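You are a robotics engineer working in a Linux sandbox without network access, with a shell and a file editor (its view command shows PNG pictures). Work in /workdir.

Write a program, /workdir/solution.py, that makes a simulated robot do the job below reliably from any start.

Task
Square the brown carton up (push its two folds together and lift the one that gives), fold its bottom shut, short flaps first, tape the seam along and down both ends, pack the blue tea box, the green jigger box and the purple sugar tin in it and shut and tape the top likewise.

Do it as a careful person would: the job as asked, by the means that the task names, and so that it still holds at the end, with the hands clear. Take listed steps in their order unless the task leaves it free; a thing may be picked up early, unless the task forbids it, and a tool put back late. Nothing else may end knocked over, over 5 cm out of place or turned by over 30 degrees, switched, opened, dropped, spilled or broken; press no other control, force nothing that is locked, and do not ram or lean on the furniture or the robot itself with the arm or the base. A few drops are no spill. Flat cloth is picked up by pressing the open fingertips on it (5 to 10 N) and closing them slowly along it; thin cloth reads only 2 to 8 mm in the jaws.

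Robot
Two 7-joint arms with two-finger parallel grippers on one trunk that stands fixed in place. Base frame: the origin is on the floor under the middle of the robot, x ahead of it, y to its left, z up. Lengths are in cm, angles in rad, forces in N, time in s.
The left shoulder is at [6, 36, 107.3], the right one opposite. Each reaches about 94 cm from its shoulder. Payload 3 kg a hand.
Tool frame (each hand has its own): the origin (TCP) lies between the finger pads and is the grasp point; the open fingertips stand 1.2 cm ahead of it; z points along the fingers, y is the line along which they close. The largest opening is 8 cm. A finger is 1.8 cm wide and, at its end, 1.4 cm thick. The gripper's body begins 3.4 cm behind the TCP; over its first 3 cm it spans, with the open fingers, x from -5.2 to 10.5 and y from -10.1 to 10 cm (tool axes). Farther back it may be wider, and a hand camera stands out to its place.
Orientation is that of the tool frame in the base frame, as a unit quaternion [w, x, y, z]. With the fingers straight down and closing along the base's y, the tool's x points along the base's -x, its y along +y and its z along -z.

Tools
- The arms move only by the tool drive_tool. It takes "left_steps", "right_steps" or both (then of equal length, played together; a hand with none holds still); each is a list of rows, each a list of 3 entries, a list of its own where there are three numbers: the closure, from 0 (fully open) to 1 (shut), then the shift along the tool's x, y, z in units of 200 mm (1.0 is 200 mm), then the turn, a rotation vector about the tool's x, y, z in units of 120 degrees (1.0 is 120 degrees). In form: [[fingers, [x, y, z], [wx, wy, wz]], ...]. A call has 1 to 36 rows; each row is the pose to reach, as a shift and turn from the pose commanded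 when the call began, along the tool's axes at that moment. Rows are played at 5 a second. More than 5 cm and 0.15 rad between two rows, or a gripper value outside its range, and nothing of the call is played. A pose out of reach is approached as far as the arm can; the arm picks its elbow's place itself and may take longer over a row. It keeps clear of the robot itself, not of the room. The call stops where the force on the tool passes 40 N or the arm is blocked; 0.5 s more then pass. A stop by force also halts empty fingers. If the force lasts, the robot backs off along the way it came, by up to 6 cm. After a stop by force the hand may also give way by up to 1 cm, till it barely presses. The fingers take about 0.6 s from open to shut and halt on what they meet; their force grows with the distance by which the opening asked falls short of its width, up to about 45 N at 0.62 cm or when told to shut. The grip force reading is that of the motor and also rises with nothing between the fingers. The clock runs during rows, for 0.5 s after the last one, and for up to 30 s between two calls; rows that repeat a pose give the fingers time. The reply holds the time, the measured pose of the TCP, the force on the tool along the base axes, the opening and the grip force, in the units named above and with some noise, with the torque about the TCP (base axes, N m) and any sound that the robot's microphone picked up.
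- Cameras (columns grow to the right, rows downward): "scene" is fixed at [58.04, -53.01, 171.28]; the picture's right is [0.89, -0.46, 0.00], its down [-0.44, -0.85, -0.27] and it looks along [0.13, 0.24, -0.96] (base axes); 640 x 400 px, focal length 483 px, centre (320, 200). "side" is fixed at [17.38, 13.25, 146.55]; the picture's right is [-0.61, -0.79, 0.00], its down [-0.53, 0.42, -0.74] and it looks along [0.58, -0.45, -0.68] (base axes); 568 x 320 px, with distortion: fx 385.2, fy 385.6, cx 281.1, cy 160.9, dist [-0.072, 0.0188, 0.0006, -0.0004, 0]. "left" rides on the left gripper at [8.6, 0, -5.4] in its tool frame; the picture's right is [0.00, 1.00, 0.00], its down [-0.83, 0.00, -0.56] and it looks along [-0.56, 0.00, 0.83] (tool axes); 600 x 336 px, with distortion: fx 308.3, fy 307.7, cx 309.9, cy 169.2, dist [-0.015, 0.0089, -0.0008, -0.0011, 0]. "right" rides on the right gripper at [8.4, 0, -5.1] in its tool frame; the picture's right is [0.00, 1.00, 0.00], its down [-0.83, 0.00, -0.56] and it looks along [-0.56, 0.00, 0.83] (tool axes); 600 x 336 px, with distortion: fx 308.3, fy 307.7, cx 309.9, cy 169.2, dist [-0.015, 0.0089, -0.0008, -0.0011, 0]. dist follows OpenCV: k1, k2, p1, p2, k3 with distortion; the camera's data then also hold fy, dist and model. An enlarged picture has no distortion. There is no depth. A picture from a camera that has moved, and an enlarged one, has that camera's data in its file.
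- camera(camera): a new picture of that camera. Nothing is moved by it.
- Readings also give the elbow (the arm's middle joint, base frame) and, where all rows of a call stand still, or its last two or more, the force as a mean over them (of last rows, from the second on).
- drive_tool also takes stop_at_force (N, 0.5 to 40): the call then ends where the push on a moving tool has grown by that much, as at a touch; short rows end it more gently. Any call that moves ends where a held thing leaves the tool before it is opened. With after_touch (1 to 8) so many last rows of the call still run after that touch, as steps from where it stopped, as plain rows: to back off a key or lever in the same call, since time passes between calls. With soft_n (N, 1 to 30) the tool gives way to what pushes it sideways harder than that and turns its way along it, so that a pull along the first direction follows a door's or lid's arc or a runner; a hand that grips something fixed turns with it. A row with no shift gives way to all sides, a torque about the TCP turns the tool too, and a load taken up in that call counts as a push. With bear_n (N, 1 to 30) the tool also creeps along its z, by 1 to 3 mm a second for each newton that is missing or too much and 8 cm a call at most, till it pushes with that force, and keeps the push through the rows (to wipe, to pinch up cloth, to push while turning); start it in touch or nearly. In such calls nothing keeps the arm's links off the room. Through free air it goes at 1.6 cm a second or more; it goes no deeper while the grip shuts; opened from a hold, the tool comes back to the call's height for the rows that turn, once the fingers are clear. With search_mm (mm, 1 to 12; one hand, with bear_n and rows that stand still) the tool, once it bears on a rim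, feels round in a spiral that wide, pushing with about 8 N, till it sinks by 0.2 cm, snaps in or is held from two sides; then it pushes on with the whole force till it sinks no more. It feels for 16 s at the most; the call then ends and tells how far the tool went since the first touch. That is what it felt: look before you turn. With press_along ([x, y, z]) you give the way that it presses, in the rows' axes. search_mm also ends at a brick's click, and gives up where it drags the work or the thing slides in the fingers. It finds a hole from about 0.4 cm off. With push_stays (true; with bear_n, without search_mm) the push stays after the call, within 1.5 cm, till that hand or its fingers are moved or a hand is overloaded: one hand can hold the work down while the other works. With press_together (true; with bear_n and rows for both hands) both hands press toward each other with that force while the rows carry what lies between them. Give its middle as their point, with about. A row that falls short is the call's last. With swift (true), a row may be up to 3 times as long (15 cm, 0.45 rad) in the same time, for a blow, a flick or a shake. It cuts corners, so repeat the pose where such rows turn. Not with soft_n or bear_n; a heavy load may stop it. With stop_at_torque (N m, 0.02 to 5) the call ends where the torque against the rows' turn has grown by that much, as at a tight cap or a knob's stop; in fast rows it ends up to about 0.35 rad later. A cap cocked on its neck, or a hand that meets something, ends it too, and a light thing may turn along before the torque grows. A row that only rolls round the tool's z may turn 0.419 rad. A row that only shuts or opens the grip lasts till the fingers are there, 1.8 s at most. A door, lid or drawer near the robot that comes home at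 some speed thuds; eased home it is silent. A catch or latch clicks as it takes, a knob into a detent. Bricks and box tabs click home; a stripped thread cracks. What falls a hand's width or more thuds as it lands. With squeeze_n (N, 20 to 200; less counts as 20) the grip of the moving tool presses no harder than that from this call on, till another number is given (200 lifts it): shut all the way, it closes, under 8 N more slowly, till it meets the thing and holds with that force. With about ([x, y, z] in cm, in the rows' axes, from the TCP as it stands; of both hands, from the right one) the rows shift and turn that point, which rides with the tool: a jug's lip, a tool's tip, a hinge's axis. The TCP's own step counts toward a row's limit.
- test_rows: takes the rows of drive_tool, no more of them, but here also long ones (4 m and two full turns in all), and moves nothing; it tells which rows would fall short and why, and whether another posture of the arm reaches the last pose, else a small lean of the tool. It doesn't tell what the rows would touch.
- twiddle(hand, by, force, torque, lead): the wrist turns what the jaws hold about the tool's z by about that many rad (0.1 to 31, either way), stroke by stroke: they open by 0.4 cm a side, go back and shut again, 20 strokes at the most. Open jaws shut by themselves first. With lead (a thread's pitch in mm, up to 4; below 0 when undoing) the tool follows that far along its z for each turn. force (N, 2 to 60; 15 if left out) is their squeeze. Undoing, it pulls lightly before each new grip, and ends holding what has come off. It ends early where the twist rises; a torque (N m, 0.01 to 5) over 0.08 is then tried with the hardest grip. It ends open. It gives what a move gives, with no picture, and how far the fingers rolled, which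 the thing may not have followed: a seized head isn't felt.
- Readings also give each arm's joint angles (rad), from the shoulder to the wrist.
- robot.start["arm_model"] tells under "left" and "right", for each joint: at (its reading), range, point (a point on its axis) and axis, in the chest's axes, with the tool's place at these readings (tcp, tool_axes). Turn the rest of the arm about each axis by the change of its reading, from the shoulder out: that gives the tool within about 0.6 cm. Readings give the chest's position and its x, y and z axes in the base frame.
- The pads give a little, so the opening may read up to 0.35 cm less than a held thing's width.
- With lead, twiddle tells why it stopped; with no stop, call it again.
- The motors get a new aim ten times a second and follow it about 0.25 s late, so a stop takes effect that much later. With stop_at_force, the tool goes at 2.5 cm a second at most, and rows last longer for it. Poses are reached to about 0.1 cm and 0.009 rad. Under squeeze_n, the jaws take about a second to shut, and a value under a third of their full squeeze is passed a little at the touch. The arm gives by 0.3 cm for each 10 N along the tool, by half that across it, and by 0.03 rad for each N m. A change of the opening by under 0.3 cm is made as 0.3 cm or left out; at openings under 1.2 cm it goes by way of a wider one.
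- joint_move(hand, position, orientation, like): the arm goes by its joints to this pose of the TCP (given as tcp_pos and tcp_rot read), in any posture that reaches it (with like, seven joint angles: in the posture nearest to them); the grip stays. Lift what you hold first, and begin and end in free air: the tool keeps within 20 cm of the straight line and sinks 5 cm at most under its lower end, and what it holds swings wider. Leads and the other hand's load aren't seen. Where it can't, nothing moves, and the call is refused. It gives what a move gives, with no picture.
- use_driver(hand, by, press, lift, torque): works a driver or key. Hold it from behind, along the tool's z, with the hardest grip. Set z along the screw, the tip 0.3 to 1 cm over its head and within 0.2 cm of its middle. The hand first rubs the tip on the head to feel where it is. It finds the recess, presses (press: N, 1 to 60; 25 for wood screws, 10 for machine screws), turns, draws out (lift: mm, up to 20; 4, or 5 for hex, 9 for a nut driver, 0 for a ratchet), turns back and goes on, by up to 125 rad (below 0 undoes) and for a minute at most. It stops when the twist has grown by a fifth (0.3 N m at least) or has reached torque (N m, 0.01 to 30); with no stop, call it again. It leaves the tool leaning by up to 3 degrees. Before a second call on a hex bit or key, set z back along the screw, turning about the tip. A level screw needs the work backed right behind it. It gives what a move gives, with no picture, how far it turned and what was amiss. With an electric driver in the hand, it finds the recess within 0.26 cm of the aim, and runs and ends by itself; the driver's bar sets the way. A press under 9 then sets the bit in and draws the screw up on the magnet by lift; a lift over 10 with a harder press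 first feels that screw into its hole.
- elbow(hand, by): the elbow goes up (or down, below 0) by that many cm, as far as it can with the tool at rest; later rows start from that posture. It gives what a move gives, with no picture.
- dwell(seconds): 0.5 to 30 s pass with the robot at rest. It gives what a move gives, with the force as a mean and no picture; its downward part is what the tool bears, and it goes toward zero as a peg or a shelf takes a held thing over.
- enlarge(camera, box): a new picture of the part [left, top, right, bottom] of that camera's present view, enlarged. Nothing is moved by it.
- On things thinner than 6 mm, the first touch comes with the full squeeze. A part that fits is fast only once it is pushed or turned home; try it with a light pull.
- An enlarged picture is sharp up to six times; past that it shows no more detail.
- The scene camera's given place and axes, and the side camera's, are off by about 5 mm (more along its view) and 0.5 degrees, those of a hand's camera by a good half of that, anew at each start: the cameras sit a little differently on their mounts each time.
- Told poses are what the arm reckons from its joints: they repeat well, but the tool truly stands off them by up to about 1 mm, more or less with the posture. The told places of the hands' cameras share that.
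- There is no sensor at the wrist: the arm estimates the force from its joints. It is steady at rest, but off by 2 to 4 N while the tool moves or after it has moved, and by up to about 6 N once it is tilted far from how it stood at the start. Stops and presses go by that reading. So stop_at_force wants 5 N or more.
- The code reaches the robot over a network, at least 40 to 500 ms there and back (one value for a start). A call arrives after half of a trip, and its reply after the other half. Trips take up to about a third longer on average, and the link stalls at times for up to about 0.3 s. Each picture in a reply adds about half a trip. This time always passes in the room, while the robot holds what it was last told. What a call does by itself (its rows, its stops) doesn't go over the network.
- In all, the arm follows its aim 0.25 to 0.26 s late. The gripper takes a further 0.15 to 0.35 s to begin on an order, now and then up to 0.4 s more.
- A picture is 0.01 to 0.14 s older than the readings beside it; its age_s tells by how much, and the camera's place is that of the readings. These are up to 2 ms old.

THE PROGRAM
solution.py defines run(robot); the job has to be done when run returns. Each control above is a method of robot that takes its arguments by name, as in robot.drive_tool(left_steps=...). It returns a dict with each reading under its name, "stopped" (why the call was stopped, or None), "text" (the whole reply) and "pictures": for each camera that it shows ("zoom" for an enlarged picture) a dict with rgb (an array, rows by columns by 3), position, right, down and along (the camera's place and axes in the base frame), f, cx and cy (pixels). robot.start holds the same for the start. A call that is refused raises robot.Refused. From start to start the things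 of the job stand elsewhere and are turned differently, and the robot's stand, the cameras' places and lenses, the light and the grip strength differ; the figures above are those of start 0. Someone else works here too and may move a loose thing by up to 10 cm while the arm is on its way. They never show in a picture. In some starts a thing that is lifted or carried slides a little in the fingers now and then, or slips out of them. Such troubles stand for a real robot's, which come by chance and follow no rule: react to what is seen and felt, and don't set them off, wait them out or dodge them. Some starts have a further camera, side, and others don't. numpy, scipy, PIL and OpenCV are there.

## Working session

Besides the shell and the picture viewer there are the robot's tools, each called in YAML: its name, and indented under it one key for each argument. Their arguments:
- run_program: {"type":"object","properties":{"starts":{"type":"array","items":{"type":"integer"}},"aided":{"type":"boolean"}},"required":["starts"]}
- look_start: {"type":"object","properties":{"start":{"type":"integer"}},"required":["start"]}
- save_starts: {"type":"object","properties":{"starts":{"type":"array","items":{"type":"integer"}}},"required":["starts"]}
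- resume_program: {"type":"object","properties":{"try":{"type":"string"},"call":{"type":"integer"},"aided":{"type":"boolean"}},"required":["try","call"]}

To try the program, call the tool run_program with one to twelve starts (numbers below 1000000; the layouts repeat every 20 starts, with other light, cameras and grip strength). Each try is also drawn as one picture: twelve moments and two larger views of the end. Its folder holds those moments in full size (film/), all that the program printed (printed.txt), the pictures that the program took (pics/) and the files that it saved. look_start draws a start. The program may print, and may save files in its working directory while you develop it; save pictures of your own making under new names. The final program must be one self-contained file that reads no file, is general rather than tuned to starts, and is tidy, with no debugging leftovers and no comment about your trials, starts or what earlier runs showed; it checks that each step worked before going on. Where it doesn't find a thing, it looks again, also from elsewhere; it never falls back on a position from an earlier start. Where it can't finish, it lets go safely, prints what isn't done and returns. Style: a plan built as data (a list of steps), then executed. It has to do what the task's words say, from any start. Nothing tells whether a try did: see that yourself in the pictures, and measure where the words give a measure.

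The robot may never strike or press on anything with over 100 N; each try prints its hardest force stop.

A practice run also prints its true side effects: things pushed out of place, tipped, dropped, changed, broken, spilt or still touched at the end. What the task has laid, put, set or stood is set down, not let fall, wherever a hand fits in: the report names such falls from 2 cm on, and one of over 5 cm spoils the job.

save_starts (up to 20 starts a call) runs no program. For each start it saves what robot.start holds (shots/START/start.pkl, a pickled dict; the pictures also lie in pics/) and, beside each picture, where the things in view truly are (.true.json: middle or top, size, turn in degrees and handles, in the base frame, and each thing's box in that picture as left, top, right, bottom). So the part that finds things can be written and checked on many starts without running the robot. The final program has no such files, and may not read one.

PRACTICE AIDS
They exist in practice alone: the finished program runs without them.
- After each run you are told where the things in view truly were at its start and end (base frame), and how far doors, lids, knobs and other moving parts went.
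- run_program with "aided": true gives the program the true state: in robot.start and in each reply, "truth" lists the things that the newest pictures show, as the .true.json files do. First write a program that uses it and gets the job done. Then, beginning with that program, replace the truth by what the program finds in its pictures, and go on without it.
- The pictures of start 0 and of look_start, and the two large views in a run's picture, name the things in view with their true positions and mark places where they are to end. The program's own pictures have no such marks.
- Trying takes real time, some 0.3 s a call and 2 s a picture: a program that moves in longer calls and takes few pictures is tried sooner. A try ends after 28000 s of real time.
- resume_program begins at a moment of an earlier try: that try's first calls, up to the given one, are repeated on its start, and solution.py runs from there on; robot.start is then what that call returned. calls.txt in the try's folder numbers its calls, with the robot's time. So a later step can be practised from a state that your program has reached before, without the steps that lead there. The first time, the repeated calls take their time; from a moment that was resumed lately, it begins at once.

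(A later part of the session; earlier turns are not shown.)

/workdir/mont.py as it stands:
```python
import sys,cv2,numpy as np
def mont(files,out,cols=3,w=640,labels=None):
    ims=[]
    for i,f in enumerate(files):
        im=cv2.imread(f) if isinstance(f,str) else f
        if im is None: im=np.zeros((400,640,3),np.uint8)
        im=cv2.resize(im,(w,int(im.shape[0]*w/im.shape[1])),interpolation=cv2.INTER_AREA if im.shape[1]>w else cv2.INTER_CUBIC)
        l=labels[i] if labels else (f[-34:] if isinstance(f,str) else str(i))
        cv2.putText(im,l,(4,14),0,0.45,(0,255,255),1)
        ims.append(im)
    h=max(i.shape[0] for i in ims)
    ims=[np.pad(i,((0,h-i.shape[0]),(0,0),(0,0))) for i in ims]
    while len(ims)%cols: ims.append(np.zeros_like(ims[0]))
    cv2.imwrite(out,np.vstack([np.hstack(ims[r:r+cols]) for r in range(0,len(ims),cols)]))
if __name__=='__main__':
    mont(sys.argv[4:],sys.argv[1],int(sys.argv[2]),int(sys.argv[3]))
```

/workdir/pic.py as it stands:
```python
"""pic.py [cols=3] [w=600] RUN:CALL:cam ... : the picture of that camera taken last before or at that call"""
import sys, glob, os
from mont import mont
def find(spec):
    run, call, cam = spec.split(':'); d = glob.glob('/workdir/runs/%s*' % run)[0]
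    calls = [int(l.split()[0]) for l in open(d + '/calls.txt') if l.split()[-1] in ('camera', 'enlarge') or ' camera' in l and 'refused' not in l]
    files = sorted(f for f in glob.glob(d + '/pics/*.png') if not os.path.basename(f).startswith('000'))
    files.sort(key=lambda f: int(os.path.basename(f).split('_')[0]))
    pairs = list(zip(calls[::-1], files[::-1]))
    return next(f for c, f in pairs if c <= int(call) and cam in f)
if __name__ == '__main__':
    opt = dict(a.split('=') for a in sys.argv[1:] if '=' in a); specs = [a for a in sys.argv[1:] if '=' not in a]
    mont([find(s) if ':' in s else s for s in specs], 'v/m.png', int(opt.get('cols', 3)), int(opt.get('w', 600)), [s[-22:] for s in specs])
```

View /workdir/v/tape102.png

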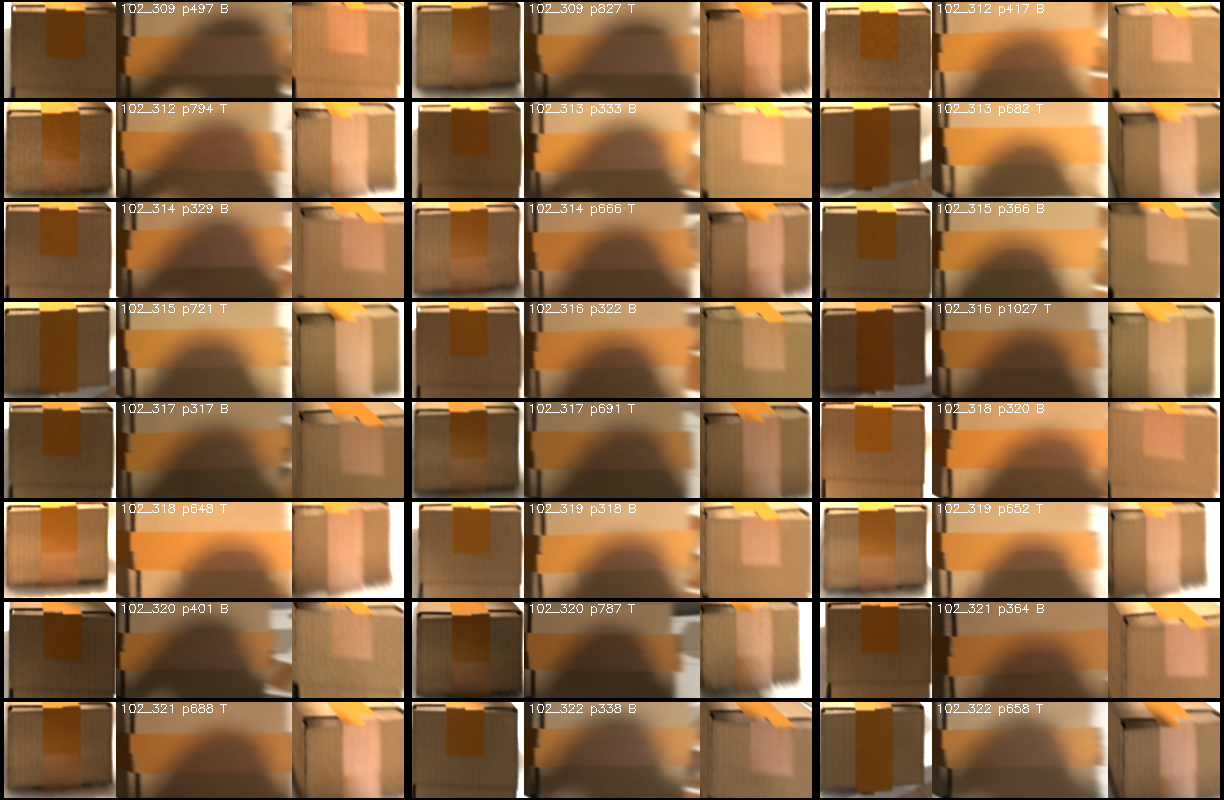

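View /workdir/v/end102.png

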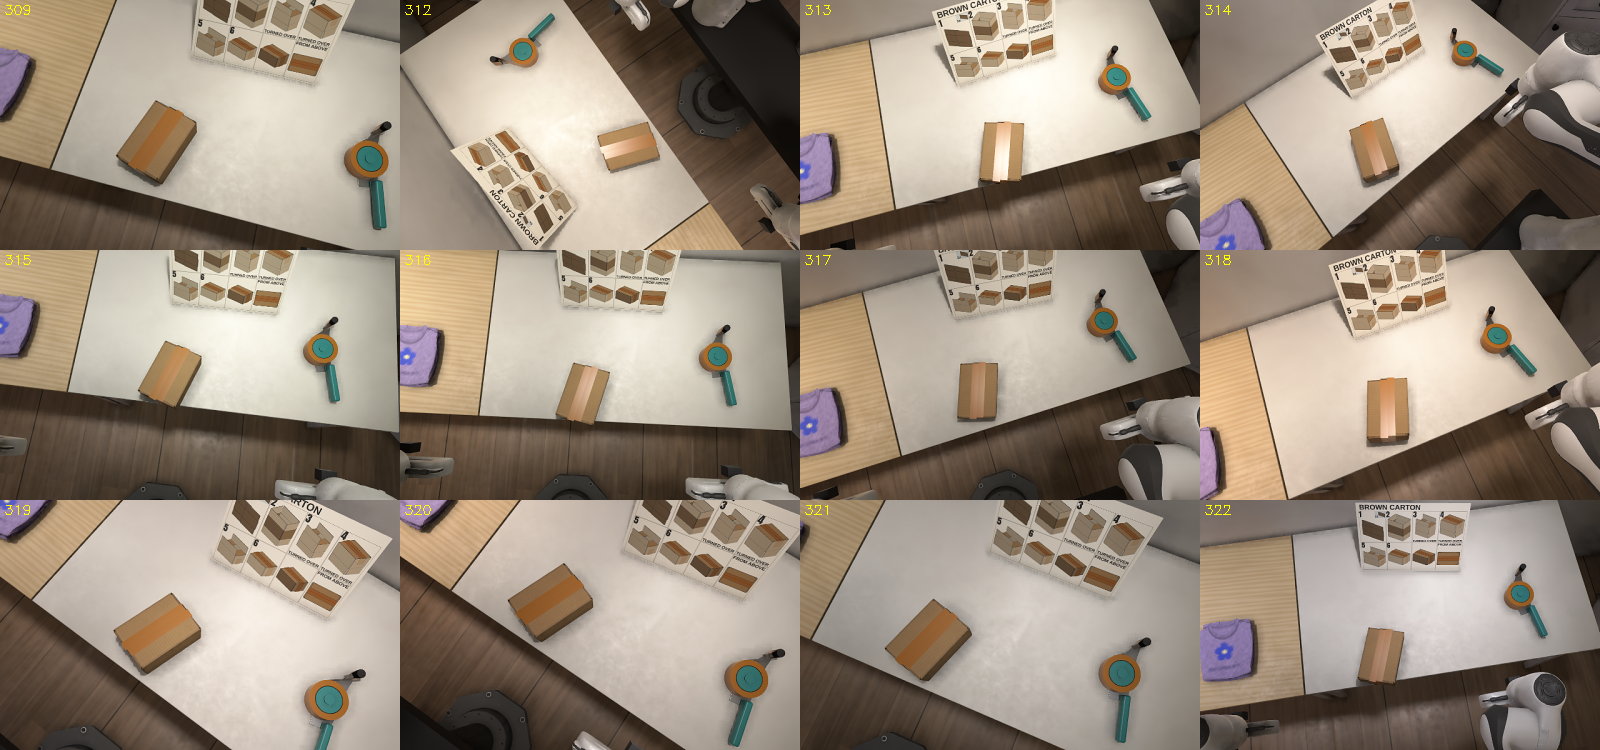

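```bash
cd /workdir && timeout 120 python3 - <<'EOF'
import glob
from mont import mont
from pic import find
fs,ls=[],[]
for d in sorted(glob.glob('runs/102_*')):
    L=[l.split() for l in open(d+'/calls.txt')]
    dw=[int(l[0]) for l in L if 'dwell' in l]
    cams=[int(l[0]) for l in L if l[-1]=='camera' and int(l[0])<dw[5]]
    ends=[c for c in cams if c+1 not in cams]
    fs.append(find('%s:%d:left'%(d[5:],ends[-2]))); ls.append('%s (%d dwells)'%(d[-3:],len(dw)))
mont(fs,'v/in102.png',4,400,ls)
EOF
cmp solution.py final_v2.py && echo unchanged; grep -n "open(\|DEBUG\|truth\|time.sleep" solution.py; grep -c "left the tool" runs/102_*/printed.txt | tr '\n' ' '; echo; grep -c "has slid" runs/102_*/printed.txt | tr '\n' ' '
```

```text
unchanged
runs/102_start309/printed.txt:2 runs/102_start312/printed.txt:1 runs/102_start313/printed.txt:0 runs/102_start314/printed.txt:0 runs/102_start315/printed.txt:0 runs/102_start316/printed.txt:2 runs/102_start317/printed.txt:0 runs/102_start318/printed.txt:0 runs/102_start319/printed.txt:0 runs/102_start320/printed.txt:3 runs/102_start321/printed.txt:0 runs/102_start322/printed.txt:0 
runs/102_start309/printed.txt:2 runs/102_start312/printed.txt:2 runs/102_start313/printed.txt:0 runs/102_start314/printed.txt:0 runs/102_start315/printed.txt:0 runs/102_start316/printed.txt:0 runs/102_start317/printed.txt:1 runs/102_start318/printed.txt:0 runs/102_start319/printed.txt:0 runs/102_start320/printed.txt:1 runs/102_start321/printed.txt:0 runs/102_start322/printed.txt:0 
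```

View /workdir/v/in102.png

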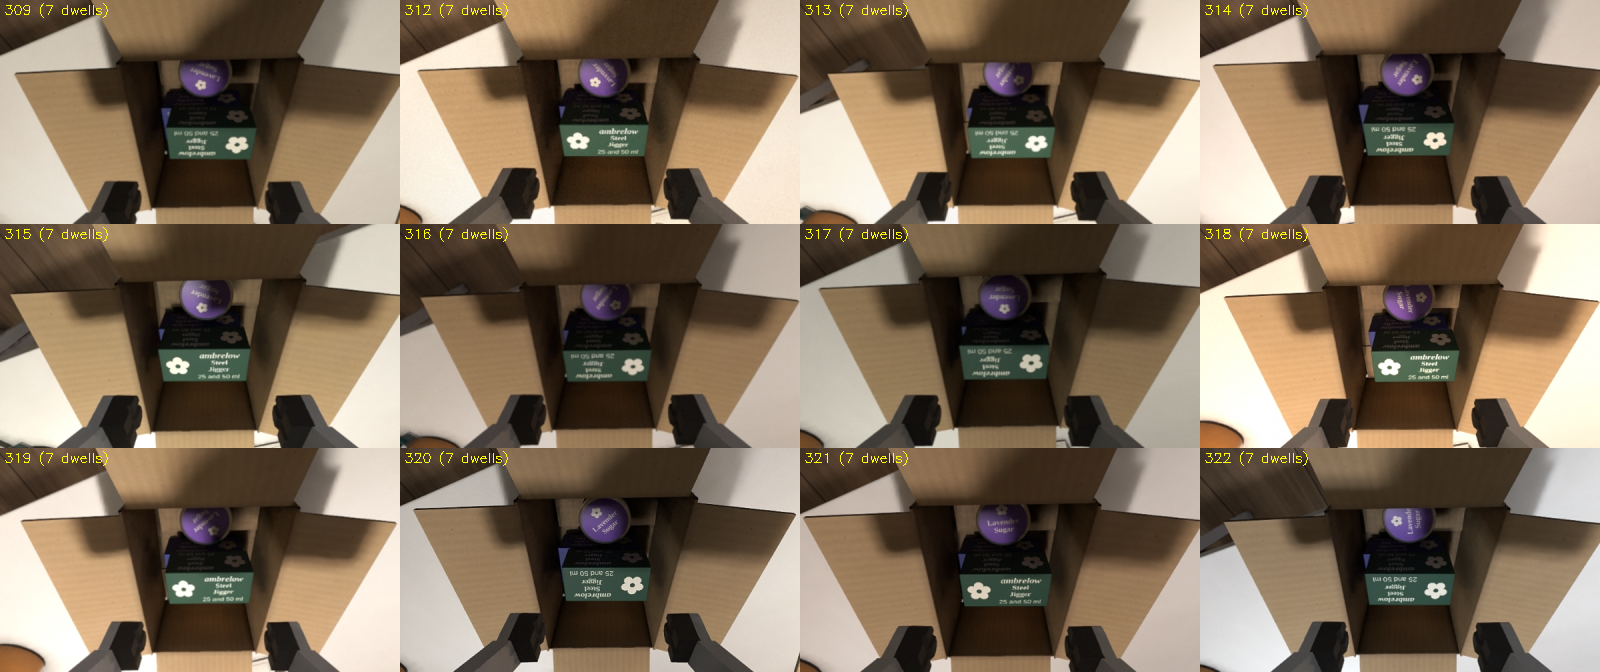

